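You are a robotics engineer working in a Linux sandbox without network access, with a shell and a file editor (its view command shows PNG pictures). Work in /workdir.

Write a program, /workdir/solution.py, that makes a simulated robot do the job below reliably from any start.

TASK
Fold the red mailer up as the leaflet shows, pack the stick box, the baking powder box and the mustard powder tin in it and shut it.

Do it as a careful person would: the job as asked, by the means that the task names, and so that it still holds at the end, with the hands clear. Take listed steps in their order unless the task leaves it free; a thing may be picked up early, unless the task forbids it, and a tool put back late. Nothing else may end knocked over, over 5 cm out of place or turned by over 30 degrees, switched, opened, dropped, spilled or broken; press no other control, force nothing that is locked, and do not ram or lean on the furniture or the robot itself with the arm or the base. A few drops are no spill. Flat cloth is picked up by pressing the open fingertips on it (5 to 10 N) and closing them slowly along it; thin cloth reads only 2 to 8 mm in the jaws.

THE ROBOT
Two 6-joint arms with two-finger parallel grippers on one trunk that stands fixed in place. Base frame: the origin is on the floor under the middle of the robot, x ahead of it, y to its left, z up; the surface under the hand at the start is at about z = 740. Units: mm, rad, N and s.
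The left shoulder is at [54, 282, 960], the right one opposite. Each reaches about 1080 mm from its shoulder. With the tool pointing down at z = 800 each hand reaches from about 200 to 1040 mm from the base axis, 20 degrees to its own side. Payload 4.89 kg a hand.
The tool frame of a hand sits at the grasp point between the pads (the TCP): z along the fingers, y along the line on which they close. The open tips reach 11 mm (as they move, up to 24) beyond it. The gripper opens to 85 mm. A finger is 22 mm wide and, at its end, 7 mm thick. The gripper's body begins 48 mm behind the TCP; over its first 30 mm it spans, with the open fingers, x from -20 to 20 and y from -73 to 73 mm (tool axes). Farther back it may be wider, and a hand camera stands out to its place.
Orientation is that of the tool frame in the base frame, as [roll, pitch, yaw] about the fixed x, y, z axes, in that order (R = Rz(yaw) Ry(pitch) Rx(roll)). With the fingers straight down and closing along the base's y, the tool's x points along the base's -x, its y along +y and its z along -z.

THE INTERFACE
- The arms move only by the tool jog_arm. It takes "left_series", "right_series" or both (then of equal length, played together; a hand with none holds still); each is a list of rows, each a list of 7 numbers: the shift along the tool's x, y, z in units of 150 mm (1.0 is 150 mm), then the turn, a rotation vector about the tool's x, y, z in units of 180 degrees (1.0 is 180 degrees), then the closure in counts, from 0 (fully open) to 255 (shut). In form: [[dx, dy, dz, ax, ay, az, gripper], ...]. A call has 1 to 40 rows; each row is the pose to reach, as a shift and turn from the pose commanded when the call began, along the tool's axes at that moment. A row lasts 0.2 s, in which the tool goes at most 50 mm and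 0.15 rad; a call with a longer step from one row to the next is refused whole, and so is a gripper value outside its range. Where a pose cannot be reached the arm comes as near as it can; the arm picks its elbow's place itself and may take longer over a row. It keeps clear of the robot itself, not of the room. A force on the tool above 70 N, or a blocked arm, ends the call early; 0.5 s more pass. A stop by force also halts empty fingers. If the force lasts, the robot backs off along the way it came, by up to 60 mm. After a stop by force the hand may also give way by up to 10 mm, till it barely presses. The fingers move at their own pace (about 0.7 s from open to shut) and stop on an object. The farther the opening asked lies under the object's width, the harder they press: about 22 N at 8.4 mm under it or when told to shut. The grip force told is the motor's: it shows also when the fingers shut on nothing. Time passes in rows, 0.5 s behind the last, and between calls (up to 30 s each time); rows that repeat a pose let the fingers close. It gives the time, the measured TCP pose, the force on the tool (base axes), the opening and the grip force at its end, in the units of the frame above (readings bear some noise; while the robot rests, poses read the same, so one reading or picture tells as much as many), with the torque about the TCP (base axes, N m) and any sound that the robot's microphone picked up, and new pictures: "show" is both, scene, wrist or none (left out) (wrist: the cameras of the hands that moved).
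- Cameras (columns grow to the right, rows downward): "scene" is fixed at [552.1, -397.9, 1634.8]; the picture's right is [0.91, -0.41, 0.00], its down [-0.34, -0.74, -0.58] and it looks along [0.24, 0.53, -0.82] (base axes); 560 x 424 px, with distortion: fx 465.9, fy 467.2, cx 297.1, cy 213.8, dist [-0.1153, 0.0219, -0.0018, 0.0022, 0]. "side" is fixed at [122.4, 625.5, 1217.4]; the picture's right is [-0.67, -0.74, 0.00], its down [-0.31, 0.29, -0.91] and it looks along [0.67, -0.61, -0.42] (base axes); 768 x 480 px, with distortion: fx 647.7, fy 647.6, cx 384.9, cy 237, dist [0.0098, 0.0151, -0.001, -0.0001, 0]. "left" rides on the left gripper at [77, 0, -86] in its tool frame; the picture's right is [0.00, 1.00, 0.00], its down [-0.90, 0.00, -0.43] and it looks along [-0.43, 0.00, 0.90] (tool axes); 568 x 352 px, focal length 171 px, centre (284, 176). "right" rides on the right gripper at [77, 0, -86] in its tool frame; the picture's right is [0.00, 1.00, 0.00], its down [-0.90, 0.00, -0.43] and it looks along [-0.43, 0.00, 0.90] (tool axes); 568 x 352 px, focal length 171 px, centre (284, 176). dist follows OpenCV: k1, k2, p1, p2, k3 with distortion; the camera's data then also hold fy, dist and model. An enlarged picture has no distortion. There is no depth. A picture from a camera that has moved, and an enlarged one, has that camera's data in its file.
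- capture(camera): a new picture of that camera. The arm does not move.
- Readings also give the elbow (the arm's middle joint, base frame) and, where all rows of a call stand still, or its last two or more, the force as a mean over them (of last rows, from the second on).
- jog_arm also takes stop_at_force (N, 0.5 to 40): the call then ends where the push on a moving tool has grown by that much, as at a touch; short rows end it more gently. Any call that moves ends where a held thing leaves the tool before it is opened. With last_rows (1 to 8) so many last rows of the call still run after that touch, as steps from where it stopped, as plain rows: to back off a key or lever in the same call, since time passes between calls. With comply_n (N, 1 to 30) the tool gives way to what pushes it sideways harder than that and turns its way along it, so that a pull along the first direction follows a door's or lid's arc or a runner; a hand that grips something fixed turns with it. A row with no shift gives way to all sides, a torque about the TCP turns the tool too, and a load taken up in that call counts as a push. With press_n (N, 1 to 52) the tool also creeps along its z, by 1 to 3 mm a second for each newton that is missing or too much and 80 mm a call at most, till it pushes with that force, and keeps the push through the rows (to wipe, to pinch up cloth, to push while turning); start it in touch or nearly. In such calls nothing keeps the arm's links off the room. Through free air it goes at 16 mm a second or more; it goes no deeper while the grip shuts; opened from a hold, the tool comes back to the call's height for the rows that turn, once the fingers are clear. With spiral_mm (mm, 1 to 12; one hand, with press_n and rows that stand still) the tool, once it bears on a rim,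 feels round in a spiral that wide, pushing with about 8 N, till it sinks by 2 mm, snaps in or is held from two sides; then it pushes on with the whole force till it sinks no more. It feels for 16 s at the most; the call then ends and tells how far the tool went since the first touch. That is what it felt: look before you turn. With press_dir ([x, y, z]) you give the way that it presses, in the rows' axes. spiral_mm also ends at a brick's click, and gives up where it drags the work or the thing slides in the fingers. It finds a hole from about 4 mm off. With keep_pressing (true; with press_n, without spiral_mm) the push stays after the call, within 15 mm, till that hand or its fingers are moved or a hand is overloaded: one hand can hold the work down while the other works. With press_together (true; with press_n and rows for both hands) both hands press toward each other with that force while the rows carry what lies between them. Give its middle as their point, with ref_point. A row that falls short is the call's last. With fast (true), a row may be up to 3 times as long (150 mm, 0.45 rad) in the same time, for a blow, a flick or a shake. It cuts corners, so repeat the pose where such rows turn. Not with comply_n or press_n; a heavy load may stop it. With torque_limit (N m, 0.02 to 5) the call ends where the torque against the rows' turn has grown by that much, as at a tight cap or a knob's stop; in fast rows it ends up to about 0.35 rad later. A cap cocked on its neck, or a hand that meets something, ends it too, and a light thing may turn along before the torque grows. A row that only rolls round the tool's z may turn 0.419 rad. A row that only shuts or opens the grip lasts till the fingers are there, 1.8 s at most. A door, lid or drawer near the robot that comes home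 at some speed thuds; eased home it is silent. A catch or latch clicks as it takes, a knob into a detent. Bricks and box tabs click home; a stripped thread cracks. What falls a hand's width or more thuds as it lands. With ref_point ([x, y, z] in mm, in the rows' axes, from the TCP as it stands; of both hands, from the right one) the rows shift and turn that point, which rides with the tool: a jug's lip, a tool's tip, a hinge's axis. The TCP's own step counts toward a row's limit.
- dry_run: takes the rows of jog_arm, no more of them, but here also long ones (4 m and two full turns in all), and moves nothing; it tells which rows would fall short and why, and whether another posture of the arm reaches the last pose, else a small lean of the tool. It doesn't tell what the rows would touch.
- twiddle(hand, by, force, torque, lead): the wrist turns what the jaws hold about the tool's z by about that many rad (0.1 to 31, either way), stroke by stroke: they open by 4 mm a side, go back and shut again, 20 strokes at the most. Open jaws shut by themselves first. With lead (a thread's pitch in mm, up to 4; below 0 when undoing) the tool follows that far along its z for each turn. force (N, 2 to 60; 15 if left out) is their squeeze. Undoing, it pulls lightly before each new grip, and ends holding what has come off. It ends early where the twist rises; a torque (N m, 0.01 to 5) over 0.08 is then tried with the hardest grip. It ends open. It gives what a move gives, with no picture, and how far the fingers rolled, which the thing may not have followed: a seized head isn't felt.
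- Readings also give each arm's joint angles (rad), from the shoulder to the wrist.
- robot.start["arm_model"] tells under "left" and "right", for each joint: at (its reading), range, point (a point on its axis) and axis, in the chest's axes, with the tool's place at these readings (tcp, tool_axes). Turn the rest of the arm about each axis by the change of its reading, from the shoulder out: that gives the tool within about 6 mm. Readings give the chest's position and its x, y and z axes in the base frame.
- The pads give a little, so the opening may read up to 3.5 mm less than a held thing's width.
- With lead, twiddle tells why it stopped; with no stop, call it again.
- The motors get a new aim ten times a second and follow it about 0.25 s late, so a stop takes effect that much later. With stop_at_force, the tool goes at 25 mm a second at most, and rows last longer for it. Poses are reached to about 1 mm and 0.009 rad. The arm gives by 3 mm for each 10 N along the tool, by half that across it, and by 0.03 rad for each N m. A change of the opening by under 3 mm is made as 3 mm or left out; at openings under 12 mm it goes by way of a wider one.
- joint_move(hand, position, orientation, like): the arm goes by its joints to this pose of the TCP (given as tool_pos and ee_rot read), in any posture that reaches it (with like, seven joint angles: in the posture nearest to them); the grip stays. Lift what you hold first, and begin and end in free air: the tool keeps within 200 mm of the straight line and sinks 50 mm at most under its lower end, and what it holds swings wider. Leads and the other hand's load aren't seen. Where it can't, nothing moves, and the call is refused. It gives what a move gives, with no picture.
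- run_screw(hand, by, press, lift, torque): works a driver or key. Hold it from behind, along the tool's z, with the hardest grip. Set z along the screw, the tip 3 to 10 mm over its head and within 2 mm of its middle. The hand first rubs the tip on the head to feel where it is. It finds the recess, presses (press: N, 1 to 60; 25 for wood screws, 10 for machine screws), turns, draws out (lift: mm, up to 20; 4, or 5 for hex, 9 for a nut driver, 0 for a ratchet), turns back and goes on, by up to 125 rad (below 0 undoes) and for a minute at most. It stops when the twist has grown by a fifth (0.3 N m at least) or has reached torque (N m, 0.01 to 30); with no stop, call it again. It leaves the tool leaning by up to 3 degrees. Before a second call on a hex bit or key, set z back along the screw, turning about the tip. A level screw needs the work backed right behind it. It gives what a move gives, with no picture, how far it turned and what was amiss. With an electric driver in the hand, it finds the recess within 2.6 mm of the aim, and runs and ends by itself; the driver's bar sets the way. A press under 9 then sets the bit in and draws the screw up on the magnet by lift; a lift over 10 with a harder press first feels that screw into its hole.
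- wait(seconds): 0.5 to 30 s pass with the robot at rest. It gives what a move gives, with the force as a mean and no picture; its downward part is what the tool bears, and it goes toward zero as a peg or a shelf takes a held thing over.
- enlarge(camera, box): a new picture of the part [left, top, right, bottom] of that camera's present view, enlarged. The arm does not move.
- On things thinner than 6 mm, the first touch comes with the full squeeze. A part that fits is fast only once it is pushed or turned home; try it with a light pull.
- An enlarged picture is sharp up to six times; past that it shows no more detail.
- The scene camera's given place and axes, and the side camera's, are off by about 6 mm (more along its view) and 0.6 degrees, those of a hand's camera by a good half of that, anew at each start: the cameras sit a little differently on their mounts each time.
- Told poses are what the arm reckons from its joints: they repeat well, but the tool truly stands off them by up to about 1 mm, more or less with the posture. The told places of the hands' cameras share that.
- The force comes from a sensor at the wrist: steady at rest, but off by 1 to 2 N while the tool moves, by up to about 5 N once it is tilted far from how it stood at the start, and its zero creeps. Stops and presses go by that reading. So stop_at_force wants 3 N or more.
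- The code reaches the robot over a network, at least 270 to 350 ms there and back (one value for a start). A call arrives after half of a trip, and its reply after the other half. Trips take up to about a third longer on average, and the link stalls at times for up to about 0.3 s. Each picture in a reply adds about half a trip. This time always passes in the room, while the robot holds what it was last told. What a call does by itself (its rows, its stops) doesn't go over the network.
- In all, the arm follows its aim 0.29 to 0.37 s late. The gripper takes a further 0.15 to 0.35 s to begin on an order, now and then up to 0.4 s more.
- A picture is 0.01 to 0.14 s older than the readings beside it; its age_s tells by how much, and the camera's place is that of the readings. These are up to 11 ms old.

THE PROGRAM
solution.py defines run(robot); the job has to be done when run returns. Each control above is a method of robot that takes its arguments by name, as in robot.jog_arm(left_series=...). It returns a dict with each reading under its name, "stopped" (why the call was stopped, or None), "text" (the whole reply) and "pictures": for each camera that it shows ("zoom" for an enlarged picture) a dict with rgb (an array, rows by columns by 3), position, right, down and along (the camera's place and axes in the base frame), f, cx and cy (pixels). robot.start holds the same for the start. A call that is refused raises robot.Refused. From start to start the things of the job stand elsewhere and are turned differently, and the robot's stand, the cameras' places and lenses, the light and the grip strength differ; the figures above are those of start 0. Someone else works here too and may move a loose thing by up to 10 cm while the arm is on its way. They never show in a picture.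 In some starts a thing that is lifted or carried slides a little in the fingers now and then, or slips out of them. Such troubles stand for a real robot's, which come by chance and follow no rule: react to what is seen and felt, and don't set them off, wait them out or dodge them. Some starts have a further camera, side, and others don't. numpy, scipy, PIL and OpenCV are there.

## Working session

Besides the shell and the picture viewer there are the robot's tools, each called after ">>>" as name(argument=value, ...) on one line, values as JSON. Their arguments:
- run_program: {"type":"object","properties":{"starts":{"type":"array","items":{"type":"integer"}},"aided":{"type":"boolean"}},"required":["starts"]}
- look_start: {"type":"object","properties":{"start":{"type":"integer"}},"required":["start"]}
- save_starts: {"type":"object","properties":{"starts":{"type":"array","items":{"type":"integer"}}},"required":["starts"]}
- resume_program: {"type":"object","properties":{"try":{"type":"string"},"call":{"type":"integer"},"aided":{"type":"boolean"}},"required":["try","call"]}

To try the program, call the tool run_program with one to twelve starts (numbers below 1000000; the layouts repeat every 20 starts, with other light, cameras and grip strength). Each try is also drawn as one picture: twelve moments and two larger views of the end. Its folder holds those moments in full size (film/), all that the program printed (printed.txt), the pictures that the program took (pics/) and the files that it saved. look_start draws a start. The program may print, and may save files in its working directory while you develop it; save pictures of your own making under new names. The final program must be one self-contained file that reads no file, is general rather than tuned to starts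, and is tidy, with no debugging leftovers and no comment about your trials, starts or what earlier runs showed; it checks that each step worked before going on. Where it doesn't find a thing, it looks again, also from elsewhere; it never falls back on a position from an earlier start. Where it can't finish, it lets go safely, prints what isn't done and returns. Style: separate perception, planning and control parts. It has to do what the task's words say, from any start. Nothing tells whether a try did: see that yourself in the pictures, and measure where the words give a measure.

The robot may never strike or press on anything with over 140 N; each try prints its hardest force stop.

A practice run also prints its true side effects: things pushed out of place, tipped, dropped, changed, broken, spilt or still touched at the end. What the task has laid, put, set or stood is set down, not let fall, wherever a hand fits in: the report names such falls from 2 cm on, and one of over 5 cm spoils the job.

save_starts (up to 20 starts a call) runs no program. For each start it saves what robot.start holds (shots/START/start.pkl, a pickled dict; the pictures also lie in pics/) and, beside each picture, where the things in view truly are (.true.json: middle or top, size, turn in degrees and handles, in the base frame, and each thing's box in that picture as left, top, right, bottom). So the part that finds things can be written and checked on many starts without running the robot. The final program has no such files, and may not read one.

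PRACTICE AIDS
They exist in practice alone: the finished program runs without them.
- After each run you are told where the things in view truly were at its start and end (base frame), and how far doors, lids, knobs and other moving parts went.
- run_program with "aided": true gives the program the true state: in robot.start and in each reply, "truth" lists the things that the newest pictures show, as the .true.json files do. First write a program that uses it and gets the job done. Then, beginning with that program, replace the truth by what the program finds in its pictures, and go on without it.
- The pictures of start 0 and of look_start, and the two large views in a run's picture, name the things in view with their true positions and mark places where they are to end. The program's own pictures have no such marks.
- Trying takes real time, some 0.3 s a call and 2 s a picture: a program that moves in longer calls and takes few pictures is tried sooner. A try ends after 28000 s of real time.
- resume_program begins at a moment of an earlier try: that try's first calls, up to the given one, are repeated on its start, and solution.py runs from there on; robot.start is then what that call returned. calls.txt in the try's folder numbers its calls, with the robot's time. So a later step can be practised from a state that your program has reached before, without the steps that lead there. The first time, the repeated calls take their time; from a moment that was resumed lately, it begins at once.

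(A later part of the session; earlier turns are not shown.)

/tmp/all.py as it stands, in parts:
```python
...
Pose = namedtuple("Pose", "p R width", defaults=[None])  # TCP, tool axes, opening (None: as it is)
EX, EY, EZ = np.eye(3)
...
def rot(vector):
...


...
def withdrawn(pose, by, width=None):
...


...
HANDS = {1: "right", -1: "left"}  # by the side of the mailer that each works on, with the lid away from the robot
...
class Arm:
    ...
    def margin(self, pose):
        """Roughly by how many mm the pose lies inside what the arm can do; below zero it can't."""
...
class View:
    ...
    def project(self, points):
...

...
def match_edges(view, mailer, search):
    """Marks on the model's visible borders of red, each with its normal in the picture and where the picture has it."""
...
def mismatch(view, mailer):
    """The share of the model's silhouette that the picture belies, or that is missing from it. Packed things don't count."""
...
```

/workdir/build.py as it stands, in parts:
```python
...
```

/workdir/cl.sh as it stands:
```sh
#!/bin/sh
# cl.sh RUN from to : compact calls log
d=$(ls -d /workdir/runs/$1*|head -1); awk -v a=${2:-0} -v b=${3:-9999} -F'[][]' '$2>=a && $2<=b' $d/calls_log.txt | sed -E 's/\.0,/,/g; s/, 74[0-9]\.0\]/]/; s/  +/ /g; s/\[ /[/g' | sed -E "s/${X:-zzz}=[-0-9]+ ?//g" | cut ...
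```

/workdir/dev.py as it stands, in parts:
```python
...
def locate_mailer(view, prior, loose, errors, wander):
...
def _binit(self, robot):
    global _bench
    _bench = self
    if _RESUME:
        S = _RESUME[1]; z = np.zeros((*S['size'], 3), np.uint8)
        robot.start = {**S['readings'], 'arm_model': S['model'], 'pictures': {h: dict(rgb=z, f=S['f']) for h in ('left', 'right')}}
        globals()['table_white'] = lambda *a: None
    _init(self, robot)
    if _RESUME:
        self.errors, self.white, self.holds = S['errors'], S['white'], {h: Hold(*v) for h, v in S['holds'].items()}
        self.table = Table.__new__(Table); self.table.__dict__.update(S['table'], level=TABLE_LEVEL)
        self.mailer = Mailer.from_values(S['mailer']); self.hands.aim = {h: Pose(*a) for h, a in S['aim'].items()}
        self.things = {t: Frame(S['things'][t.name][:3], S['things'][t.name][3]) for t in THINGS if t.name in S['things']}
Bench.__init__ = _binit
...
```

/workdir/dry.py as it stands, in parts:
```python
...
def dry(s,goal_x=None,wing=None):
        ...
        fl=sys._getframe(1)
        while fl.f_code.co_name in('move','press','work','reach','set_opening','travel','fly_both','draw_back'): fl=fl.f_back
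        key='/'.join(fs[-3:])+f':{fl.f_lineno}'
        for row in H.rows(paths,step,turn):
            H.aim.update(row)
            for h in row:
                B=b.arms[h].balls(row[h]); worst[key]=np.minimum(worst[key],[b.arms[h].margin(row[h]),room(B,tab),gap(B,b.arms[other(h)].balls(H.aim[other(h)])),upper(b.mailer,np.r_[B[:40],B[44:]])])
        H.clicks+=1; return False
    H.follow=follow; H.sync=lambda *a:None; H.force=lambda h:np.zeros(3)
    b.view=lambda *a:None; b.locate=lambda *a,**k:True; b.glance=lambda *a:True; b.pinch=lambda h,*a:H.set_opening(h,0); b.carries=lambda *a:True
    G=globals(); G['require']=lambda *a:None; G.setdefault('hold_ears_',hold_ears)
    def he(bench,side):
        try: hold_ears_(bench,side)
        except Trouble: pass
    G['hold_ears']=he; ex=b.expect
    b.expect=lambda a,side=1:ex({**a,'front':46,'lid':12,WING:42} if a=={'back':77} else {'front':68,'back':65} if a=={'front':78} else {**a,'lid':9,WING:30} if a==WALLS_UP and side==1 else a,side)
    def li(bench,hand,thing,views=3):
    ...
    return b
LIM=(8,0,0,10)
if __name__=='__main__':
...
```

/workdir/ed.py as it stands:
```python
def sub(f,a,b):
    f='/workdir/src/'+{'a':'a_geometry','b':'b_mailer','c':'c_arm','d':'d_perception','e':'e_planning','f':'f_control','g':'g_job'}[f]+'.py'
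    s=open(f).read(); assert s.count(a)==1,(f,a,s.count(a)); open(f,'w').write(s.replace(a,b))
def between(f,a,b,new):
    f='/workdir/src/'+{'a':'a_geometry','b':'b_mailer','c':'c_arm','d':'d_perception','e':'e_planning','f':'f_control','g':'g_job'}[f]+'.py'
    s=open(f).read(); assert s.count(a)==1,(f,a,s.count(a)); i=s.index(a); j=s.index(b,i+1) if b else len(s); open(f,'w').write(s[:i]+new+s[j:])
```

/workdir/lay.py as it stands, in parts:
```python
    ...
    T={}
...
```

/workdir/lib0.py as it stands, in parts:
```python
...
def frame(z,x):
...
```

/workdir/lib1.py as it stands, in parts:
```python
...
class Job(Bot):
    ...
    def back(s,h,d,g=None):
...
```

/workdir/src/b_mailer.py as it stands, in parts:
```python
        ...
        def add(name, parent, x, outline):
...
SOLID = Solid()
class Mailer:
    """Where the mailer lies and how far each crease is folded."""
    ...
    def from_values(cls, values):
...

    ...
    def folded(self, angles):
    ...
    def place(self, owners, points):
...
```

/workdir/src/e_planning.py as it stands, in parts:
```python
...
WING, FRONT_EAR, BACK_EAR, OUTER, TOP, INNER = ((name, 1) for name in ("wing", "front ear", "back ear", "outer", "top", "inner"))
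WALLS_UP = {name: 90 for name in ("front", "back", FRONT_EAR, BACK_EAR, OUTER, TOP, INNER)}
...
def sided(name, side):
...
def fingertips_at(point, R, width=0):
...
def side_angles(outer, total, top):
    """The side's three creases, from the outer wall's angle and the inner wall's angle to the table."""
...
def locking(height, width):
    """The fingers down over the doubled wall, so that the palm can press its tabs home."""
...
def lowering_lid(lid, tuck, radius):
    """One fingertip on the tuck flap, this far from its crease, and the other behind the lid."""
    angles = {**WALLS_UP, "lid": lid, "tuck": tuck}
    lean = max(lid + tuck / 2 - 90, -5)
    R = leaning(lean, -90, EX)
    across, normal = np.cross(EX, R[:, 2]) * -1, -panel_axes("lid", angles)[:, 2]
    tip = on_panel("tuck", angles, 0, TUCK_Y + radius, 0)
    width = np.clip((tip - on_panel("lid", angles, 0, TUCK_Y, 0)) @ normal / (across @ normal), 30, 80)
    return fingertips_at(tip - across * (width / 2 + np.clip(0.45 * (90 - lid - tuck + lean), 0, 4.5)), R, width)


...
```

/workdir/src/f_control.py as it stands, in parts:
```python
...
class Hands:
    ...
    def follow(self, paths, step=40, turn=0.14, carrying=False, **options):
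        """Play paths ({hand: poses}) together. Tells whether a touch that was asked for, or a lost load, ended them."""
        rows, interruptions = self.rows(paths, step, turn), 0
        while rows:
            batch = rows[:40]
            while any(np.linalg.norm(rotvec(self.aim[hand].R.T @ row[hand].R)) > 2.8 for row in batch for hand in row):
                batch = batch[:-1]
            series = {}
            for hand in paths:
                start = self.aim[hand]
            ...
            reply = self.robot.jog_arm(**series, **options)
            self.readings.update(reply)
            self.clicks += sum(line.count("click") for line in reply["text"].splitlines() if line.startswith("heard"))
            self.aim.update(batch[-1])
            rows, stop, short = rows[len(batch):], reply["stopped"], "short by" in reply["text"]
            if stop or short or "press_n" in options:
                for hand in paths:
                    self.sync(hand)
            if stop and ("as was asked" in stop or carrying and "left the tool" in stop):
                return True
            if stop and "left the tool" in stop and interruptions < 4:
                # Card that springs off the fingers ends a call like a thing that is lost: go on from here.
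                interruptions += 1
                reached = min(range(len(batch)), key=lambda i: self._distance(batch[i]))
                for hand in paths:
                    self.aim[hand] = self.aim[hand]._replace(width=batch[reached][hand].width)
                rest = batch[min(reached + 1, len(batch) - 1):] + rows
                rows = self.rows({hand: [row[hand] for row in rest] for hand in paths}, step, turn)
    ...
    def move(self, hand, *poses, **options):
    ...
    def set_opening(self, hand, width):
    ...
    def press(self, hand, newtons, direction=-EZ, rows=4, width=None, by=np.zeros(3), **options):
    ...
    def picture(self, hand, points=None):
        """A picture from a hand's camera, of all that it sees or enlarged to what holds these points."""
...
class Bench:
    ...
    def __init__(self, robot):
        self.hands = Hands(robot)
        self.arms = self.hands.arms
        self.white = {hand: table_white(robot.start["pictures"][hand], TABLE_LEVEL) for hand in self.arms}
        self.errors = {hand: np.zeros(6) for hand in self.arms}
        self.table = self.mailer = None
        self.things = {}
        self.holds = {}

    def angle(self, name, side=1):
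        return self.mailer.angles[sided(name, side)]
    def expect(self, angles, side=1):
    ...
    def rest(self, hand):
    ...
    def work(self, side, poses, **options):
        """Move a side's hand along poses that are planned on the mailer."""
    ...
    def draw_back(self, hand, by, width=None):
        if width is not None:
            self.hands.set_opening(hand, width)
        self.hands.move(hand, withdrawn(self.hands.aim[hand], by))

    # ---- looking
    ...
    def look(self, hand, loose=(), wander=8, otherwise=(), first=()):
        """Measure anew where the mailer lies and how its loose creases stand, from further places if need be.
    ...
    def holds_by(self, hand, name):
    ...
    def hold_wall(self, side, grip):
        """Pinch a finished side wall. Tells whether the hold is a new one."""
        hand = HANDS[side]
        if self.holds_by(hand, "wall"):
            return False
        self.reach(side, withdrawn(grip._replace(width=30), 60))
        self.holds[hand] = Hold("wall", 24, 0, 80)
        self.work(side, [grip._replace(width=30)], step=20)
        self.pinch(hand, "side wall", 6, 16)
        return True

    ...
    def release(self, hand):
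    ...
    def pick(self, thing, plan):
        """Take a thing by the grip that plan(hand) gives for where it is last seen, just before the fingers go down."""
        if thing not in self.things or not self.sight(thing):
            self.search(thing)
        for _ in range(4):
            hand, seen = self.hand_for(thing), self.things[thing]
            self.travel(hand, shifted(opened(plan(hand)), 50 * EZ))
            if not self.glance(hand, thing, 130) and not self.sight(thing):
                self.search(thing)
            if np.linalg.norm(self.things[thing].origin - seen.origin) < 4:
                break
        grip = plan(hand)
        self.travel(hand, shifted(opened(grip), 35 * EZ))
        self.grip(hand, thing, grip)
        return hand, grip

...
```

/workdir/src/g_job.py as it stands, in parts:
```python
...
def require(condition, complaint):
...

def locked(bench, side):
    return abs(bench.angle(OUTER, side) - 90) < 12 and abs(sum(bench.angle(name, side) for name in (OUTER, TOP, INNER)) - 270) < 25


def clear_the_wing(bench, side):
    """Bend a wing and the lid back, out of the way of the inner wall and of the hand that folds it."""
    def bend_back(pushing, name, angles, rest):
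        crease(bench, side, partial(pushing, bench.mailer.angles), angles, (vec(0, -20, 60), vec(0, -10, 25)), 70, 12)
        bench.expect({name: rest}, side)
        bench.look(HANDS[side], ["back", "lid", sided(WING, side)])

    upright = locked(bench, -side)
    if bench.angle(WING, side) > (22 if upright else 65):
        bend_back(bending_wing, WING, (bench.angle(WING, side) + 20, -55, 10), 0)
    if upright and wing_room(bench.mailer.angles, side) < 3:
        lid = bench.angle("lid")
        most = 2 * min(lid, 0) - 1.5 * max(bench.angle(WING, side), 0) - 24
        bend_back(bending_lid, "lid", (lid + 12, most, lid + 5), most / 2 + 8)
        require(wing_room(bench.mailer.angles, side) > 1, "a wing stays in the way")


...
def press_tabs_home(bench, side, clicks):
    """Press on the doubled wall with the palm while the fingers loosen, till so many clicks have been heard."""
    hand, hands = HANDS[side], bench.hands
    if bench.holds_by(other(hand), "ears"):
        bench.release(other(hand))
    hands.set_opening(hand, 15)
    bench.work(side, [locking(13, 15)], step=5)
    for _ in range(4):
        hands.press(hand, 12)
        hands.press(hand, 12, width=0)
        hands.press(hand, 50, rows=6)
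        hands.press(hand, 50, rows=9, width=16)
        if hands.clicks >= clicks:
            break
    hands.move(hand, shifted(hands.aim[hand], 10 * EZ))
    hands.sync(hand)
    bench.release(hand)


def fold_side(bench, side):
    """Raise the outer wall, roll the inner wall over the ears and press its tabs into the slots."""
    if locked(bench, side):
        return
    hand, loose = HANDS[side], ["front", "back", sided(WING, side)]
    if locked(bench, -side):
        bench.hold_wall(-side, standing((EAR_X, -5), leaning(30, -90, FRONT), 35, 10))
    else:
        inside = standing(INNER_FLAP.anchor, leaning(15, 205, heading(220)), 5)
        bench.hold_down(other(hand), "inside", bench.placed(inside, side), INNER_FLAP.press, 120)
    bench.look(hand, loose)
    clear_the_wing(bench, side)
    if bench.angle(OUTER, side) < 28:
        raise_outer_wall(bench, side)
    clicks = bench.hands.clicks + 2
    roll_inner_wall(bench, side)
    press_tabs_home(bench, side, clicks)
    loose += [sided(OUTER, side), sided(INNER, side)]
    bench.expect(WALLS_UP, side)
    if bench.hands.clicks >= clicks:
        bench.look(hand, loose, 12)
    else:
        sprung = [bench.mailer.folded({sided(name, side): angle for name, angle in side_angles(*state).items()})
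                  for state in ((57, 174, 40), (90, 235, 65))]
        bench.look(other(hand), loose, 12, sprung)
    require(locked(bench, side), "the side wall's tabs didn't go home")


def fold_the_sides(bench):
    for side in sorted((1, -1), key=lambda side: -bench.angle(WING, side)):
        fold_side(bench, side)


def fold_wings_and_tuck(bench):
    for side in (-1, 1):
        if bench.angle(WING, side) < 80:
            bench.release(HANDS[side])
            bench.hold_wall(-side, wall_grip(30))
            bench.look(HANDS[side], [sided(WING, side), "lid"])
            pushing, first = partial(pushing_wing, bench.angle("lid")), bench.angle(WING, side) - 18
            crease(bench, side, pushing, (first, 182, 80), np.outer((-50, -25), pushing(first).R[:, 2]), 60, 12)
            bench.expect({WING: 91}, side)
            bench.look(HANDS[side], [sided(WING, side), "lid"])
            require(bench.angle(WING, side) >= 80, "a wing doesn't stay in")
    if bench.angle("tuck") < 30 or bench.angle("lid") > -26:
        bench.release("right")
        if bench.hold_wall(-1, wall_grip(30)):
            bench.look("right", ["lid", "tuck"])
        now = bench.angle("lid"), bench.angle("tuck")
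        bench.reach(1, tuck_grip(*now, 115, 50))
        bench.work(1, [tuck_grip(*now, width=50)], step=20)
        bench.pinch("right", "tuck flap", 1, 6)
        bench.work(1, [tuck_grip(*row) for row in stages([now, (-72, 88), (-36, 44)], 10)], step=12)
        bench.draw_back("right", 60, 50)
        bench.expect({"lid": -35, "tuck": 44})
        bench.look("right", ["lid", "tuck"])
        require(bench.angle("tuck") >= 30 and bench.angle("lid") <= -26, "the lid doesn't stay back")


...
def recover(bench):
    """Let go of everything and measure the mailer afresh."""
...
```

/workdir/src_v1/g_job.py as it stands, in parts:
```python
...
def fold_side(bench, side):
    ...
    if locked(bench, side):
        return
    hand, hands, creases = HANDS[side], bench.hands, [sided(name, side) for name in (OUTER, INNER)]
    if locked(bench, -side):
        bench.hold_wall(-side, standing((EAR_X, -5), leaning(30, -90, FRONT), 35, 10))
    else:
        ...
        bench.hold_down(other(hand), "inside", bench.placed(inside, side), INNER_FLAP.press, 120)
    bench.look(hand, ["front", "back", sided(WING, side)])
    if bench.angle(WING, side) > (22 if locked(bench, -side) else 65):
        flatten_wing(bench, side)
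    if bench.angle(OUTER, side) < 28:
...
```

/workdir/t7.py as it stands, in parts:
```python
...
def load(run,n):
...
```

```bash
cd /workdir && cat > e_.py <<'E'
from ed import *
sub('f','''            if stop and ("as was asked" in stop or carrying and "left the tool" in stop):
                return True''','''            if stop and ("as was asked" in stop or carrying and "left the tool" in stop or "press_n" in options and "limit" in stop):
                return True''')
sub('f','Tells whether a touch that was asked for, or a lost load, ended them.','Tells whether a touch, a press that came home or a lost load ended them.')
sub('g','''    for _ in range(4):
        hands.press(hand, 12)
        hands.press(hand, 12, width=0)
        hands.press(hand, 50, rows=6)
        hands.press(hand, 50, rows=9, width=16)
''','''    for newtons in (42, 46, 50, 50):
        hands.press(hand, 12)
        hands.press(hand, 12, width=0)
        hands.press(hand, newtons, rows=6)
        hands.press(hand, newtons, rows=9, width=16)
''')
sub('e','''    return fingertips_at(tip - across * (width / 2 + np.clip(0.45 * (90 - lid - tuck + lean), 0, 4.5)), R, width)''',
'''    nearer = np.interp(lid, (-25, 12), (50, 0)) * EX  # while the lid is far away, it is taken nearer to the arm
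    return fingertips_at(tip + nearer - across * (width / 2 + np.clip(0.45 * (90 - lid - tuck + lean), 0, 4.5)), R, width)''')
E
python3 e_.py; sed -i 's/^    H.follow=follow;/    G=globals(); G.setdefault("wf_",working_frame); G["working_frame"]=lambda t:Frame(wf_(t).origin+DX*EX,wf_(t).yaw)\n    H.follow=follow;/; s/^LIM=(8,0,0,10)/import os; DX=float(os.environ.get("DX",0)); LIM=(8,-5,0,-99)/' dry.py; DX=40 python3 dry.py 19 2>&1 | tail -20;  grep -l "table 354\|table 350\|table 342" runs/06[4-9]*/log.txt runs/073*/log.txt
```

```text
19 x 676 back 1002.0
    raise_the_walls/crease/draw_back:1584 [-34. 175. 153.  27.]
    raise_the_walls/look/travel:1306 [-34. 175. 170.  78.]
    shut_the_lid/lower_the_lid/travel:1888 [ -7. 276. 173.  51.]
    shut_the_lid/lower_the_lid:1889 [ -2. 261. 166.  36.]
runs/064_start2/log.txt
runs/069_start1/log.txt
runs/069_start2/log.txt
runs/073_start16/log.txt
```

```bash
cd /workdir && cat > e_.py <<'E'
from ed import *
sub('e','(-25, 12), (50, 0))','(-25, 12), (60, 0))')
sub('f','''        if width is not None:
            self.hands.set_opening(hand, width)
        self.hands.move(hand, withdrawn(self.hands.aim[hand], by))
''','''        """Draw the hand back along its fingers, as far as the arm's reach allows."""
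        if width is not None:
            self.hands.set_opening(hand, width)
        poses = [withdrawn(self.hands.aim[hand], share * by) for share in (1, 0.85, 0.7, 0.55)]
        self.hands.move(hand, next((pose for pose in poses if self.arms[hand].margin(pose) > -5), poses[-1]))
''')
E
python3 e_.py; DX=40 python3 dry.py 19 2>&1 | tail; DX=-20 python3 dry.py 1 2 16 2>&1 | tail -40; grep -h CAL runs/06[4-9]*/log.txt runs/073*/log.txt >/dev/null; for f in runs/06[4-9]*/log.txt runs/073*/log.txt; do echo -n "$(echo $f | sed 's/.*start//; s/.log.txt//'):$(grep -m1 CAL $f | sed -E 's/.*table//' | awk '{print int($1) "/" int($2)}'):$(grep LOOK $f | sed -E 's/.* at \[ *//' | awk 'NR>8{x=$1; if(!m||x<m)m=x; if(x>M)M=x} END{print int(m) "-" int(M)}') "; done
```

```text
19 x 676 back 1002.0
    raise_the_walls/crease/draw_back:1586 [ -4. 184. 153.  30.]
    raise_the_walls/look/travel:1308 [ -4. 184. 170.  57.]
    shut_the_lid/lower_the_lid/travel:1890 [ -3. 276. 178.  54.]
    shut_the_lid/lower_the_lid:1891 [  2. 261. 173.  36.]
1 x 502 back 822.0
2 x 498 back 818.0
16 x 482 back 802.0
10:494/958:596-613 2:342/814:512-528 6:546/1006:641-654 7:546/1014:636-651 8:446/898:592-612 9:394/846:549-565 8::0-0 8::607-607 8::0-0 8::608-608 1:350/818:519-534 10:494/958:596-612 11:398/862:561-575 12:446/918:595-610 2:342/814:516-528 3:446/902:596-611 13:498/978:570-616 14:546/1014:632-648 15:398/854:556-572 16:354/802:505-520 17:450/886:592-604 18:450/898:592-607 19:550/1002:646-666 
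```

```bash
cd /workdir && cat > e_.py <<'E'
from ed import *
between('g','    loose += [sided(OUTER, side), sided(INNER, side)]','def fold_the_sides(bench):','''    check_side(bench, side, bench.hands.clicks >= clicks)


''')
sub('g','def fold_side(bench, side):','''def check_side(bench, side, clicked):
    """Look at a side wall after the press; where the tabs didn't click, from across the box, whence the inner wall shows."""
    loose = ["front", "back", *(sided(name, side) for name in (WING, OUTER, INNER))]
    bench.expect(WALLS_UP, side)
    if clicked:
        bench.look(HANDS[side], loose, 12)
    else:
        sprung = [bench.mailer.folded({sided(name, side): angle for name, angle in side_angles(*state).items()})
                  for state in ((57, 174, 40), (90, 235, 65))]
        bench.rest(HANDS[side])
        bench.look(HANDS[-side], loose, 12, sprung)
    require(locked(bench, side), "the side wall's tabs didn't go home")


def fold_side(bench, side):''')
sub('g','''    hand, loose = HANDS[side], ["front", "back", sided(WING, side)]
    if locked(bench, -side):''','''    hand = HANDS[side]
    if locked(bench, -side):''')
sub('g','''    bench.look(hand, loose)
    clear_the_wing''','''    bench.look(hand, ["front", "back", sided(WING, side)])
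    clear_the_wing''')
sub('g','''def fold_wings_and_tuck(bench):
''','''def fold_wings_and_tuck(bench):
    fold_the_sides(bench)
''')
E
python3 e_.py
cat > x.py <<'E'
def experiment(b):
    b.release('right')
    try: check_side(b,-1,False)
    except Trouble as e:
        print(e); recover(b)
    fold_side(b,-1)
E
python3 build.py resume=073_start13:273 extra=x.py
```

```text
(no output)
```

>>> resume_program(try="073_start13", call=273, aided=true)

```text
start 13: the program ran to its end; ended at 736 s after 3 calls; force stops 0; side effects: none; picture: runs/075_start13/film.png
truly, at the start (base frame, mm): red mailer middle [641.0, 133.0, 741.0], turned -107.0 degrees; stick box middle [873.0, 434.0, 749.0], turned -10.0 degrees; red mailer inside top [645.0, 132.0, 743.0], turned -107.0 degrees; baking powder box middle [778.0, -130.0, 749.0], turned -101.0 degrees; mustard powder tin middle [647.0, -250.0, 749.0], turned 103.0 degrees; red mailer left front ear middle [591.0, 273.0, 741.0], turned to -0.0 degrees (shut 90.0, open 0.0); red mailer right inner wall middle [581.0, -63.0, 741.0], turned to 0.0 degrees (shut 90.0, open 0.0); red mailer right wall top middle [592.0, -29.0, 741.0], turned to 0.0 degrees (shut 90.0, open 0.0); red mailer left wall top middle [690.0, 294.0, 741.0], turned to 0.0 degrees (shut 90.0, open 0.0); red mailer left inner wall middle [701.0, 329.0, 741.0], turned to 0.0 degrees (shut 90.0, open 0.0); red mailer left outer wall middle [679.0, 259.0, 741.0], turned to -0.0 degrees (shut 90.0, open 0.0); red mailer right outer wall middle [603.0, 7.0, 741.0], turned to -0.0 degrees (shut 90.0, open 0.0); red mailer front wall middle [555.0, 159.0, 741.0], turned to 0.0 degrees (shut 90.0, open 0.0); red mailer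 right front ear middle [521.0, 44.0, 741.0], turned to -0.0 degrees (shut 90.0, open 0.0); red mailer right back ear middle [691.0, -8.0, 741.0], turned to 0.0 degrees (shut 90.0, open 0.0); red mailer left back ear middle [761.0, 222.0, 741.0], turned to 0.0 degrees (shut 90.0, open 0.0)
truly, at the end (base frame, mm): red mailer middle [602.0, -4.0, 741.0], turned -90.0 degrees; stick box middle [873.0, 434.0, 749.0], turned -10.0 degrees; red mailer inside top [606.0, -4.0, 743.0], turned -90.0 degrees; baking powder box middle [768.0, -333.0, 749.0], turned -180.0 degrees; mustard powder tin middle [647.0, -333.0, 749.0], turned 104.0 degrees; red mailer right lid wing middle [655.0, -116.0, 863.0], turned to -1.5 degrees (shut 90.0, open 0.0); red mailer tuck flap middle [648.0, -4.0, 948.0], turned to 0.2 degrees (shut 90.0, open 0.0); red mailer lid middle [654.0, -4.0, 863.0], turned to 3.0 degrees (shut 90.0, open 0.0); red mailer right front ear middle [566.0, -102.0, 777.0], turned to 83.4 degrees (shut 90.0, open 0.0); red mailer right back ear middle [634.0, -102.0, 773.0], turned to 83.0 degrees (shut 90.0, open 0.0); red mailer right wall top middle [603.0, -173.0, 742.0], turned to -0.4 degrees (shut 90.0, open 0.0); red mailer right outer wall middle [603.0, -136.0, 742.0], turned to 0.1 degrees (shut 90.0, open 0.0); red mailer right inner wall middle [603.0, -209.0, 742.0], turned to 0.4 degrees (shut 90.0, open 0.0); red mailer back wall middle [658.0, -4.0, 775.0], turned to 91.1 degrees (shut 90.0, open 0.0); red mailer front wall middle [540.0, -4.0, 774.0], turned to 80.8 degrees (shut 90.0, open 0.0); red mailer left lid wing middle [648.0, 107.0, 863.0], turned to 13.0 degrees (shut 90.0, open 0.0)
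truly, parts that move: red mailer left front ear turns from 90 (shut) to 0 (open) degrees: -0 at the start, -0 to 90.1 on the way, 89.5 at the end; red mailer right inner wall turns from 90 (shut) to 0 (open) degrees: 0 at the start, 0 to 0.4 on the way, 0.4 at the end; red mailer right wall top turns from 90 (shut) to 0 (open) degrees: 0 at the start, -0.5 to 0 on the way, -0.4 at the end; red mailer left wall top turns from 90 (shut) to 0 (open) degrees: 0 at the start, 0 to 71.8 on the way, 66.7 at the end; red mailer left inner wall turns from 90 (shut) to 0 (open) degrees: 0 at the start, 0 to 125.7 on the way, 75.5 at the end; red mailer left outer wall turns from 90 (shut) to 0 (open) degrees: -0 at the start, -0 to 90.5 on the way, 89.6 at the end; red mailer right outer wall turns from 90 (shut) to 0 (open) degrees: -0 at the start, -0 to 0.2 on the way, 0.1 at the end; red mailer front wall turns from 90 (shut) to 0 (open) degrees: 0 at the start, 0 to 91.3 on the way, 80.8 at the end
```

```bash
cd /workdir && cat runs/075*/log.txt | sed 's/ tilt 0//; s/  */ /g' | cut -c1-220
```

```text
[276] LOOK r sup 0.80 mis 0.000 1.8s at [601.2 -4.9 -89.6] err [-0.8 -0.9 0.4] fr=81/81 ba=89/91 li=6/3 feR=84/83 beR=84/83 feL=90 beL=90 oL=90 tL=90 iL=90 wL=14/13 
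[276] > fold_side -1
```

```bash
cd /workdir && cat > ov.py <<'E'
exec(open('/workdir/t7.py').read())
def overlay(V,m,S=2):
    im=cv2.resize(V.picture['rgb'],None,fx=S,fy=S,interpolation=cv2.INTER_CUBIC).copy()
    if m is not None:
        k,n,f,g=match_edges(V,m,2.5); px=V.project(m.place(SOLID.mark_owners[k],SOLID.marks[k]))[0]
        for p,ok in zip(px,g): cv2.circle(im,tuple(int(v*S) for v in p),1,(0,255,0) if ok else (0,120,255),-1)
    return im
E
python3 - <<'E'
exec(open('/workdir/ov.py').read())
L,V=load('075',276)
ims=[overlay(V,None,1)]
for p in L['prior']:
    f=locate_mailer(V,[Mailer.from_values(p)],L['loose'],L['errors'],12); m=f.mailer
    print(f.agreeing,f.marks,round(mismatch(V,m),3),[round(m.angles[k,-1]) for k in ('outer','top','inner')]); ims.append(overlay(V,m,1))
Image.fromarray(np.vstack([np.hstack(ims[:2]),np.hstack(ims[2:])])).save('/tmp/v.png')
E
```

```text
265 330 0.0 [90, 90, 90]
263 330 0.0 [92, 40, 77]
264 329 0.0 [90, 65, 80]
```

View /tmp/v.png

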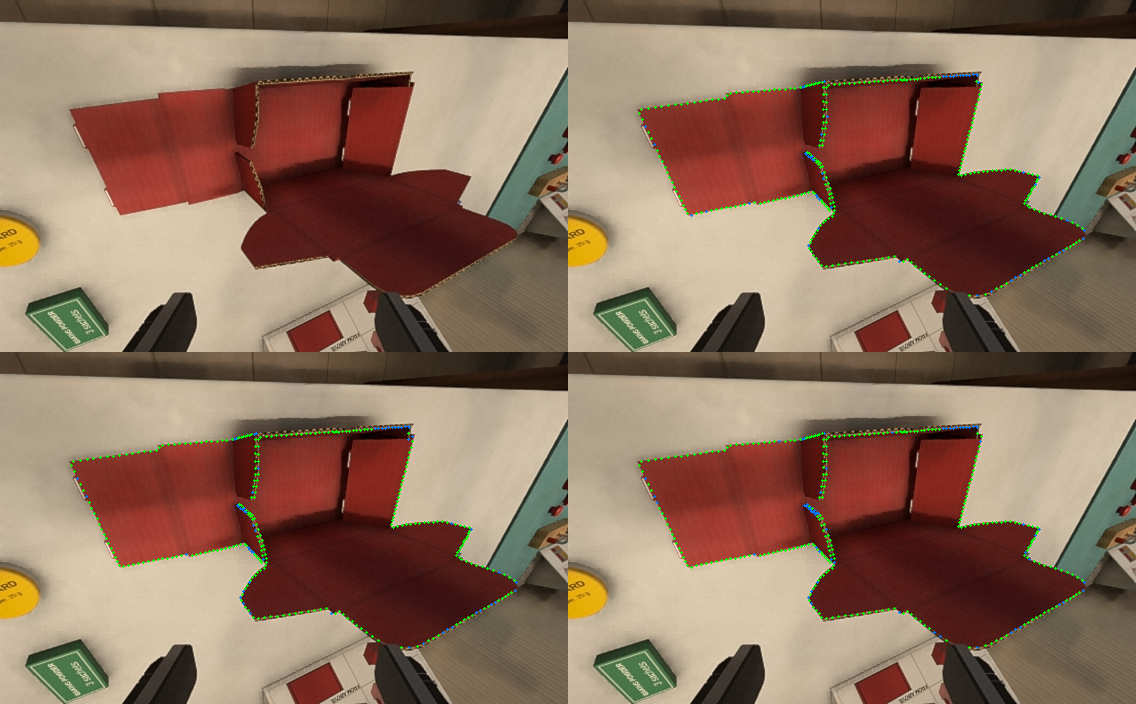

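```bash
cd /workdir && cat > e_.py <<'E'
from ed import *
between('g','def locked(bench, side):','def clear_the_wing','''def locked(bench, side):
    return side in bench.latched and abs(bench.angle(OUTER, side) - 90) < 12


''')
between('g','def check_side(bench, side, clicked):','def fold_side(bench, side):','''def check_side(bench, side):
    """Look at a side wall after the press. Where its tabs didn't click, it either stands wedged or has sprung back."""
    wedged, sprung = ({sided(name, side): angle for name, angle in side_angles(*state).items()} for state in ((90, 235, 65), (57, 174, 40)))
    if side not in bench.latched:
        bench.expect(wedged)
    bench.look(HANDS[side], ["front", "back", *(sided(name, side) for name in (WING, OUTER, INNER))], 12, [bench.mailer.folded(sprung)])
    require(locked(bench, side), "the side wall's tabs didn't go home")


''')
sub('g','''        if hands.clicks >= clicks:
            break
''','''        if hands.clicks >= clicks:
            bench.latched.add(side)
            bench.expect(WALLS_UP, side)
            break
''')
sub('g','check_side(bench, side, bench.hands.clicks >= clicks)','check_side(bench, side)')
sub('g','''    bench.look(hand, ["front", "back", sided(WING, side)])
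    clear_the_wing''','''    bench.look(hand, ["front", "back", sided(WING, side), sided(OUTER, side)])
    if locked(bench, side):
        return
    bench.latched.discard(side)
    clear_the_wing''')
sub('f','''        self.holds = {}
''','''        self.holds = {}
        self.latched = set()  # the sides whose tabs have clicked home
''')
s=open('dev.py').read()
s=s.replace("        self.things = {t:","        self.latched = {s for s in (1, -1) if abs(sum(self.angle(n, s) for n in (OUTER, TOP, INNER)) - 270) < 25}\n        self.things = {t:")
open('dev.py','w').write(s)
E
python3 e_.py
cat > x.py <<'E'
def experiment(b):
    b.release('right')
    try: check_side(b,-1)
    except Trouble as e:
        print(e); recover(b)
    fold_side(b,-1)
E
python3 build.py resume=073_start13:273 extra=x.py
```

```text
(no output)
```

>>> resume_program(try="073_start13", call=273, aided=true)

```text
start 13: the program ran to its end; ended at 848 s after 54 calls; force stops 0; side effects: none; picture: runs/076_start13/film.png
truly, at the start (base frame, mm): red mailer middle [641.0, 133.0, 741.0], turned -107.0 degrees; stick box middle [873.0, 434.0, 749.0], turned -10.0 degrees; red mailer inside top [645.0, 132.0, 743.0], turned -107.0 degrees; baking powder box middle [778.0, -130.0, 749.0], turned -101.0 degrees; mustard powder tin middle [647.0, -250.0, 749.0], turned 103.0 degrees; red mailer left front ear middle [591.0, 273.0, 741.0], turned to -0.0 degrees (shut 90.0, open 0.0); red mailer right inner wall middle [581.0, -63.0, 741.0], turned to 0.0 degrees (shut 90.0, open 0.0); red mailer right wall top middle [592.0, -29.0, 741.0], turned to 0.0 degrees (shut 90.0, open 0.0); red mailer left wall top middle [690.0, 294.0, 741.0], turned to 0.0 degrees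 (shut 90.0, open 0.0); red mailer left inner wall middle [701.0, 329.0, 741.0], turned to 0.0 degrees (shut 90.0, open 0.0); red mailer left outer wall middle [679.0, 259.0, 741.0], turned to -0.0 degrees (shut 90.0, open 0.0); red mailer right outer wall middle [603.0, 7.0, 741.0], turned to -0.0 degrees (shut 90.0, open 0.0); red mailer front wall middle [555.0, 159.0, 741.0], turned to 0.0 degrees (shut 90.0, open 0.0); red mailer right front ear middle [521.0, 44.0, 741.0], turned to -0.0 degrees (shut 90.0, open 0.0); red mailer right back ear middle [691.0, -8.0, 741.0], turned to 0.0 degrees (shut 90.0, open 0.0); red mailer left back ear middle [761.0, 222.0, 741.0], turned to 0.0 degrees (shut 90.0, open 0.0)
truly, at the end (base frame, mm): red mailer middle [599.0, -9.0, 741.0], turned -92.0 degrees; stick box middle [873.0, 434.0, 749.0], turned -10.0 degrees; red mailer inside top [603.0, -9.0, 743.0], turned -92.0 degrees; baking powder box middle [768.0, -333.0, 749.0], turned -180.0 degrees; mustard powder tin middle [647.0, -333.0, 749.0], turned 104.0 degrees; red mailer right lid wing middle [650.0, -122.0, 863.0], turned to -1.4 degrees (shut 90.0, open 0.0); red mailer tuck flap middle [647.0, -10.0, 948.0], turned to 0.1 degrees (shut 90.0, open 0.0); red mailer lid middle [653.0, -11.0, 863.0], turned to 7.0 degrees (shut 90.0, open 0.0); red mailer left lid wing middle [653.0, 101.0, 863.0], turned to 12.1 degrees (shut 90.0, open 0.0); red mailer right front ear middle [562.0, -105.0, 775.0], turned to 83.9 degrees (shut 90.0, open 0.0); red mailer right back ear middle [628.0, -108.0, 775.0], turned to 82.5 degrees (shut 90.0, open 0.0); red mailer right outer wall middle [593.0, -140.0, 742.0], turned to 0.0 degrees (shut 90.0, open 0.0); red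 mailer left wall top middle [602.0, 87.0, 809.0], turned to 88.0 degrees (shut 90.0, open 0.0); red mailer right wall top middle [592.0, -177.0, 742.0], turned to -0.3 degrees (shut 90.0, open 0.0); red mailer front wall middle [541.0, -6.0, 775.0], turned to 87.6 degrees (shut 90.0, open 0.0); red mailer back wall middle [656.0, -11.0, 775.0], turned to 87.6 degrees (shut 90.0, open 0.0)
truly, parts that move: red mailer left front ear turns from 90 (shut) to 0 (open) degrees: -0 at the start, -0 to 89.9 on the way, 89.5 at the end; red mailer right inner wall turns from 90 (shut) to 0 (open) degrees: 0 at the start, 0 to 0.4 on the way, 0.4 at the end; red mailer right wall top turns from 90 (shut) to 0 (open) degrees: 0 at the start, -0.4 to 0 on the way, -0.3 at the end; red mailer left wall top turns from 90 (shut) to 0 (open) degrees: 0 at the start, 0 to 89 on the way, 88 at the end; red mailer left inner wall turns from 90 (shut) to 0 (open) degrees: 0 at the start, 0 to 121.5 on the way, 91.4 at the end; red mailer left outer wall turns from 90 (shut) to 0 (open) degrees: -0 at the start, -0 to 90.4 on the way, 89.6 at the end; red mailer right outer wall turns from 90 (shut) to 0 (open) degrees: -0 at the start, -0 to 0.4 on the way, 0 at the end; red mailer front wall turns from 90 (shut) to 0 (open) degrees: 0 at the start, 0 to 91.3 on the way, 87.6 at the end
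the side wall's tabs didn't go home
```

```bash
cd /workdir && cat runs/076*/log.txt | sed 's/ tilt 0//; s/  */ /g' | cut -c1-200; X='[fb]e[RL]' ./cl.sh 076 282 330
```

```text
[275] LOOK l sup 0.62 mis 0.001 1.3s at [599.7 -3.1 -90.8] err [-0.3 -0.1 0.2] fr=81/91 ba=86/91 li=9/2 feR=84/84 beR=83/87 feL=90 beL=90 oL=89 tL=65 iL=83/76 wL=14/12 
[275] > recover
[276] STOP stopped in row 2 (right hand): the held thing left the tool; the commanded pose is now the measured one
[280] LOOK r sup 0.74 mis 0.000 0.8s at [599. -4.2 -91. ] err [-1. -1.2 0. ] fr=81/81 ba=90/91 li=5/3 feR=79/81 beR=84/83 feL=89 beL=90 oL=90 tL=65 iL=83 wL=12/13 
[280] > fold_side -1
[280] > hold_down right inside 40 120
[286] LOOK l sup 0.60 mis 0.001 0.5s at [599.5 -3.2 -90.7] err [-0.5 -0.2 0.3] fr=79/80 ba=89/90 li=4/4 feR=80/81 beR=84/83 feL=89/89 beL=90 oL=88/88 tL=65/66 iL=83/72 wL=14 
[286] > clear_the_wing -1
[286] > roll_inner_wall -1
[289] > hold_ears 1
[293] LOOK r sup 0.75 mis 0.001 0.5s at [598.3 -8.1 -91. ] err [-0.7 -1.1 -0. ] fr=78/78 ba=87/88 li=5/5 feR=80 beR=83/83 feL=90/89 beL=90 oL=93/86 tL=7/54 iL=116/74 wL=19/20 
[307] STOP stopped in row 1 (left hand): the held thing left the tool; the commanded pose is now the measured one
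[309] pinch doubled wall 9.2 [ 0.3 2. -0.6]
[309] > press_tabs_home -1 2
[310] STOP stopped in row 4 (right hand): the held thing left the tool; the commanded pose is now the measured one
[322] heard: click, click
[327] LOOK l sup 0.78 mis 0.001 1.2s at [598. -8.6 -92.1] err [-1. 0.4 -0.1] fr=87/88 ba=87/88 li=8/7 feR=81/84 beR=82/82 feL=90 beL=90 oL=89 tL=90/88 iL=90 wL=14/12 
[282] r 4 [24.4 -2.3 32. ] F [-0.7 1.5 0.3] w 0.0 [600, -3] -91.0 0 fr=81 ba=91 oL=89 tL=67 iL=76
[283] r 8 40 [24.2 -2.4 28.3] F [3. -7.4 38.5] w 0.0 [600, -3] -91.0 0 fr=80 ba=91 oL=89 tL=67 iL=76
[284] r 5 40 [24.2 -2.7 28.4] F [1.1 0.4 39.3] w 0.0 [600, -3] -91.0 0 fr=80 ba=91 oL=88 tL=67 iL=76
[285] l 18 [-164.2 3.3 251.7] F [0.4 1.3 0.4] w 84.8 [600, -3] -91.0 0 fr=80 ba=90 oL=88 tL=66 iL=72
[287] l 11 [-92.7 5.6 151.5] F [0.4 0.8 -0.5] w 41.6 [600, -3] -91.0 0 fr=80 ba=90 oL=88 tL=65 iL=70 wL=14
[288] l 7 [-83.9 5.5 82.1] F [-4. 1.1 2. ] w 42.4 [600, -3] -91.0 0 fr=80 ba=89 oL=87 tL=64 iL=68 wL=15
[289] l 4 [-82.8 5.5 78.9] F [-5.4 -0.2 3.1] w 39.2 [600, -3] -91.0 0 fr=79 ba=89 oL=88 tL=64 iL=68 wL=18
[290] r 2 [26. -5.1 40.1] F [-0.4 1. -0.1] w 0.0 [599, -6] -91.0 0 fr=79 ba=88 oL=88 tL=62 iL=68 wL=20
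[291] r 3 [54.4 -18.4 156. ] F [-0.8 1.5 -0.4] w 0.0 [599, -7] -91.0 0 fr=79 ba=88 oL=87 tL=59 iL=68 wL=20
[292] r 10 [167. 8.8 252.3] F [-1.4 1.3 0.5] w 85.2 [599, -7] -91.0 0 fr=78 ba=88 li=5 oL=86 tL=54 iL=74 wL=20
[294] r 18 [101. -3.3 129.3] F [-1.2 1.2 0.2] w 45.6 [599, -8] -91.0 0 fr=78 ba=78 li=7 oL=86 tL=49 iL=79 wL=20
[295] r 1 [101.7 -3.1 98.8] F [-0.9 1.3 -0.1] w 45.6 [599, -8] -91.0 0 ba=78 oL=86 tL=48 iL=80 wL=20
[296] r 10 [101.8 -2.9 89.5] F [-0.4 2.1 1.3] w 45.6 [599, -8] -91.0 0 ba=78 oL=86 tL=48 iL=81 wL=20
[297] r 3 8 [101.8 -3.6 86.9] F [-0.4 1.8 2.2] w 46.0 [599, -8] -91.0 0 ba=78 oL=86 tL=47 iL=81 wL=20
[298] r 2 8 [101.6 -2.2 84.6] F [-0.2 2.1 2.9] w 41.6 [599, -8] -91.0 0 ba=78 oL=86 tL=47 iL=81 wL=20
[299] r 3 8 [101.7 -2.3 82. ] F [-0.3 2.2 4.4] w 42.4 [599, -8] -91.0 0 ba=78 oL=86 tL=47 iL=81 wL=20
[300] r 2 8 [101.7 -1.1 81.1] F [0.6 0.6 6.3] w 34.8 [599, -8] -91.0 0 ba=81 oL=86 tL=47 iL=81 wL=20
[301] r 3 8 [101.6 -0.9 81. ] F [0.6 0.1 8.7] w 34.8 [599, -8] -91.0 0 ba=81 oL=86 tL=47 iL=81 wL=20
[302] r 2 8 [101.6 -0.1 80.9] F [0.4 0.8 6.7] w 33.6 [599, -8] -91.0 0 ba=81 oL=86 tL=47 iL=81 wL=20
[303] r 3 8 [101.6 0.1 80.9] F [0.6 0.4 8.8] w 34.0 [599, -8] -91.0 0 ba=81 oL=86 tL=47 iL=81 wL=20
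[304] r 2 8 [101.9 0.9 80.2] F [-0.5 0.4 7.6] w 28.4 [599, -8] -91.0 0 ba=83 oL=86 tL=47 iL=81 wL=20
[305] r 6 20 [101.4 1.7 72.7] F [-0.2 1.2 9.2] w 33.6 [599, -8] -91.0 0 ba=90 oL=86 tL=47 iL=81 wL=7
[306] l 12 [-92.7 4.4 59.7] F [-0.3 1.2 1.7] w 15.6 [599, -8] -91.0 0 ba=91 oL=90 tL=52 iL=118
[307] l 1 [-94.7 1.8 54.9] F [0.8 1.4 0.5] w 15.2 [599, -8] -91.0 0 ba=91 oL=90 tL=55 iL=119
[308] l 1 [-94.9 1.7 54.8] F [0.6 1.3 0.2] w 14.8 [599, -8] -91.0 0 ba=91 oL=90 tL=55 iL=119
[309] l 2 [-95.6 2.2 54.8] F [-2. 0.3 -0.6] w 9.2 [599, -8] -91.0 0 ba=91 oL=90 tL=58 iL=122
[310] r 4 [101.6 1.2 112.3] F [-1.3 0.6 -0.8] w 29.2 [599, -8] -91.0 0 fr=91 ba=91 oL=90 tL=59 iL=121
[311] r 2 [101.3 1.9 132.8] F [-1. 0.8 -0.5] w 29.2 [599, -8] -91.0 0 fr=91 ba=91 li=5 oL=90 tL=59 iL=121
[312] r 2 [112.1 -9.1 190.5] F [-0.8 1.4 -0.6] w 29.2 [599, -8] -91.0 0 fr=91 ba=91 li=5 oL=90 tL=59 iL=121
[313] l 2 [-94.9 2.9 54.7] F [-0.4 1. -0.4] w 12.8 [599, -7] -91.0 0 fr=89 ba=82 li=7 oL=90 tL=56 iL=118 wL=12
[314] l 3 [-95. 2.8 39.7] F [0.1 1. 0.1] w 14.4 [599, -6] -92.0 0 fr=82 ba=82 li=7 oL=90 tL=58 iL=116 wL=12
[315] l 4 12 [-94.8 3.2 32.7] F [-1.6 1.5 13.6] w 14.8 [599, -6] -92.0 0 fr=82 ba=82 li=7 oL=90 tL=63 iL=112 wL=12
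[316] l 4 12 [-95. 3.4 32.5] F [-0.7 1.4 11.8] w 10.0 [598, -8] -92.0 1 fr=82 ba=82 li=7 oL=90 tL=64 iL=116 wL=12
[317] l 6 42 [-94.8 3.6 32.2] F [-5.3 -4.4 39.6] w 9.6 [598, -8] -92.0 0 fr=82 ba=82 li=7 oL=90 tL=65 iL=115 wL=12
[318] l 9 42 [-93.6 3.3 31.2] F [0.6 -1.5 41.4] w 15.6 [598, -8] -92.0 0 fr=82 ba=82 li=7 oL=90 tL=70 iL=107 wL=12
[319] l 4 12 [-94. 3.6 31.9] F [1.1 1.6 13.6] w 15.6 [598, -8] -92.0 0 fr=82 ba=82 li=7 oL=90 tL=69 iL=107 wL=12
[320] l 4 12 [-94.6 3.2 32. ] F [1.4 0.8 13. ] w 9.6 [598, -9] -92.0 1 fr=82 ba=82 li=7 oL=90 tL=69 iL=111 wL=12
[321] l 6 46 [-94.5 3.5 31.3] F [-3.2 -5.2 47.3] w 9.6 [598, -9] -92.0 1 fr=82 ba=82 li=7 oL=90 tL=72 iL=108 wL=12
[322] l 9 46 [-93.1 3.1 29.3] F [1.2 -1.8 45.5] w 15.6 [598, -9] -92.0 0 fr=84 ba=84 li=7 oL=90 tL=88 iL=93 wL=12
[323] l 1 [-94.1 3.2 29.5] F [1.3 0.5 24.8] w 15.6 [598, -9] -92.0 0 fr=88 ba=88 li=7 oL=90 tL=89 iL=91 wL=12
[324] l 2 [-94.1 3.2 30.5] F [0.2 0.8 -0.2] w 55.6 [599, -9] -92.0 0 fr=88 ba=88 li=7 oL=90 tL=88 iL=91 wL=12
[325] l 6 [-94.8 0.9 98. ] F [1. 0.8 -0.6] w 55.6 [599, -9] -92.0 0 fr=88 ba=88 li=7 oL=90 tL=88 iL=91 wL=12
[326] l 12 [-165.7 4.2 252.4] F [1. 1.4 0.1] w 85.2 [599, -9] -92.0 0 fr=88 ba=88 li=7 tL=88 wL=12
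```

```bash
cd /workdir && cat > x.py <<'E'
def swung(pose, by):
    pivot = withdrawn(pose, 44).p
    return Pose(pivot + rot(by) @ (pose.p - pivot), rot(by) @ pose.R, pose.width)
def experiment(bench):
    side=-1 if bench.holds_by('left','rolled wall') else 1
    hand, hands = HANDS[side], bench.hands
    hands.set_opening(hand, 15)
    bench.work(side, [locking(13, 15)], step=5)
    hands.press(hand, 12)
    swing = np.radians(1.5) * bench.mailer.frame.R @ (0, -side, 0)
    for k in range(4):
        pose = swung(hands.aim[hand], swing)
        hands.move(hand, pose, pose, pose, press_n=12, press_dir=list(map(float, -EZ @ pose.R)))
    for n in (20,30,40,50):
        hands.press(hand, n, rows=5)
E
python3 build.py resume=073_start13:256 extra=x.py
```

```text
(no output)
```

>>> resume_program(try="073_start13", call=256, aided=true)

```text
start 13: the program ran to its end; ended at 705 s after 11 calls; force stops 0; side effects: gift box right back ear is still touched; gift box left roll is still touched; gift box left inner is still touched; gift box right front ear is still touched; gift box right dust is still touched; picture: runs/077_start13/film.png
truly, at the start (base frame, mm): red mailer middle [641.0, 133.0, 741.0], turned -107.0 degrees; stick box middle [873.0, 434.0, 749.0], turned -10.0 degrees; red mailer inside top [645.0, 132.0, 743.0], turned -107.0 degrees; baking powder box middle [778.0, -130.0, 749.0], turned -101.0 degrees; mustard powder tin middle [647.0, -250.0, 749.0], turned 103.0 degrees; red mailer left front ear middle [591.0, 273.0, 741.0], turned to -0.0 degrees (shut 90.0, open 0.0); red mailer right inner wall middle [581.0, -63.0, 741.0], turned to 0.0 degrees (shut 90.0, open 0.0); red mailer right wall top middle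 [592.0, -29.0, 741.0], turned to 0.0 degrees (shut 90.0, open 0.0); red mailer left wall top middle [690.0, 294.0, 741.0], turned to 0.0 degrees (shut 90.0, open 0.0); red mailer left inner wall middle [701.0, 329.0, 741.0], turned to 0.0 degrees (shut 90.0, open 0.0); red mailer left outer wall middle [679.0, 259.0, 741.0], turned to -0.0 degrees (shut 90.0, open 0.0); red mailer right outer wall middle [603.0, 7.0, 741.0], turned to -0.0 degrees (shut 90.0, open 0.0); red mailer front wall middle [555.0, 159.0, 741.0], turned to 0.0 degrees (shut 90.0, open 0.0); red mailer right front ear middle [521.0, 44.0, 741.0], turned to -0.0 degrees (shut 90.0, open 0.0); red mailer right back ear middle [691.0, -8.0, 741.0], turned to 0.0 degrees (shut 90.0, open 0.0); red mailer left back ear middle [761.0, 222.0, 741.0], turned to 0.0 degrees (shut 90.0, open 0.0)
truly, at the end (base frame, mm): red mailer middle [600.0, -3.0, 741.0], turned -91.0 degrees; stick box middle [873.0, 434.0, 749.0], turned -10.0 degrees; baking powder box middle [768.0, -333.0, 749.0], turned -180.0 degrees; mustard powder tin middle [647.0, -333.0, 749.0], turned 104.0 degrees; red mailer left outer wall middle [601.0, 96.0, 775.0], turned to 89.9 degrees (shut 90.0, open 0.0); red mailer left inner wall middle [601.0, 89.0, 778.0], turned to 109.7 degrees (shut 90.0, open 0.0); red mailer left back ear middle [632.0, 92.0, 773.0], turned to 89.5 degrees (shut 90.0, open 0.0); red mailer left front ear middle [571.0, 93.0, 773.0], turned to 89.5 degrees (shut 90.0, open 0.0); red mailer left wall top middle [601.0, 92.0, 810.0], turned to 70.4 degrees (shut 90.0, open 0.0); red mailer right back ear middle [629.0, -100.0, 773.0], turned to 86.8 degrees (shut 90.0, open 0.0); red mailer right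 front ear middle [568.0, -100.0, 773.0], turned to 83.6 degrees (shut 90.0, open 0.0); red mailer right outer wall middle [598.0, -135.0, 742.0], turned to 0.1 degrees (shut 90.0, open 0.0); red mailer right lid wing middle [651.0, -115.0, 863.0], turned to -1.8 degrees (shut 90.0, open 0.0); red mailer right wall top middle [597.0, -172.0, 742.0], turned to -0.5 degrees (shut 90.0, open 0.0); red mailer left lid wing middle [649.0, 108.0, 863.0], turned to 12.0 degrees (shut 90.0, open 0.0); red mailer back wall middle [656.0, -4.0, 775.0], turned to 91.2 degrees (shut 90.0, open 0.0)
truly, parts that move: red mailer left front ear turns from 90 (shut) to 0 (open) degrees: -0 at the start, -0 to 90.1 on the way, 89.5 at the end; red mailer right inner wall turns from 90 (shut) to 0 (open) degrees: 0 at the start, 0 to 0 on the way, 0 at the end; red mailer right wall top turns from 90 (shut) to 0 (open) degrees: 0 at the start, -0.5 to 0 on the way, -0.5 at the end; red mailer left wall top turns from 90 (shut) to 0 (open) degrees: 0 at the start, 0 to 70.4 on the way, 70.4 at the end; red mailer left inner wall turns from 90 (shut) to 0 (open) degrees: 0 at the start, 0 to 125.7 on the way, 109.7 at the end; red mailer left outer wall turns from 90 (shut) to 0 (open) degrees: -0 at the start, -0 to 90.5 on the way, 89.9 at the end; red mailer right outer wall turns from 90 (shut) to 0 (open) degrees: -0 at the start, -0 to 0.1 on the way, 0.1 at the end; red mailer front wall turns from 90 (shut) to 0 (open) degrees: 0 at the start, 0 to 91.3 on the way, 91.3 at the end
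```

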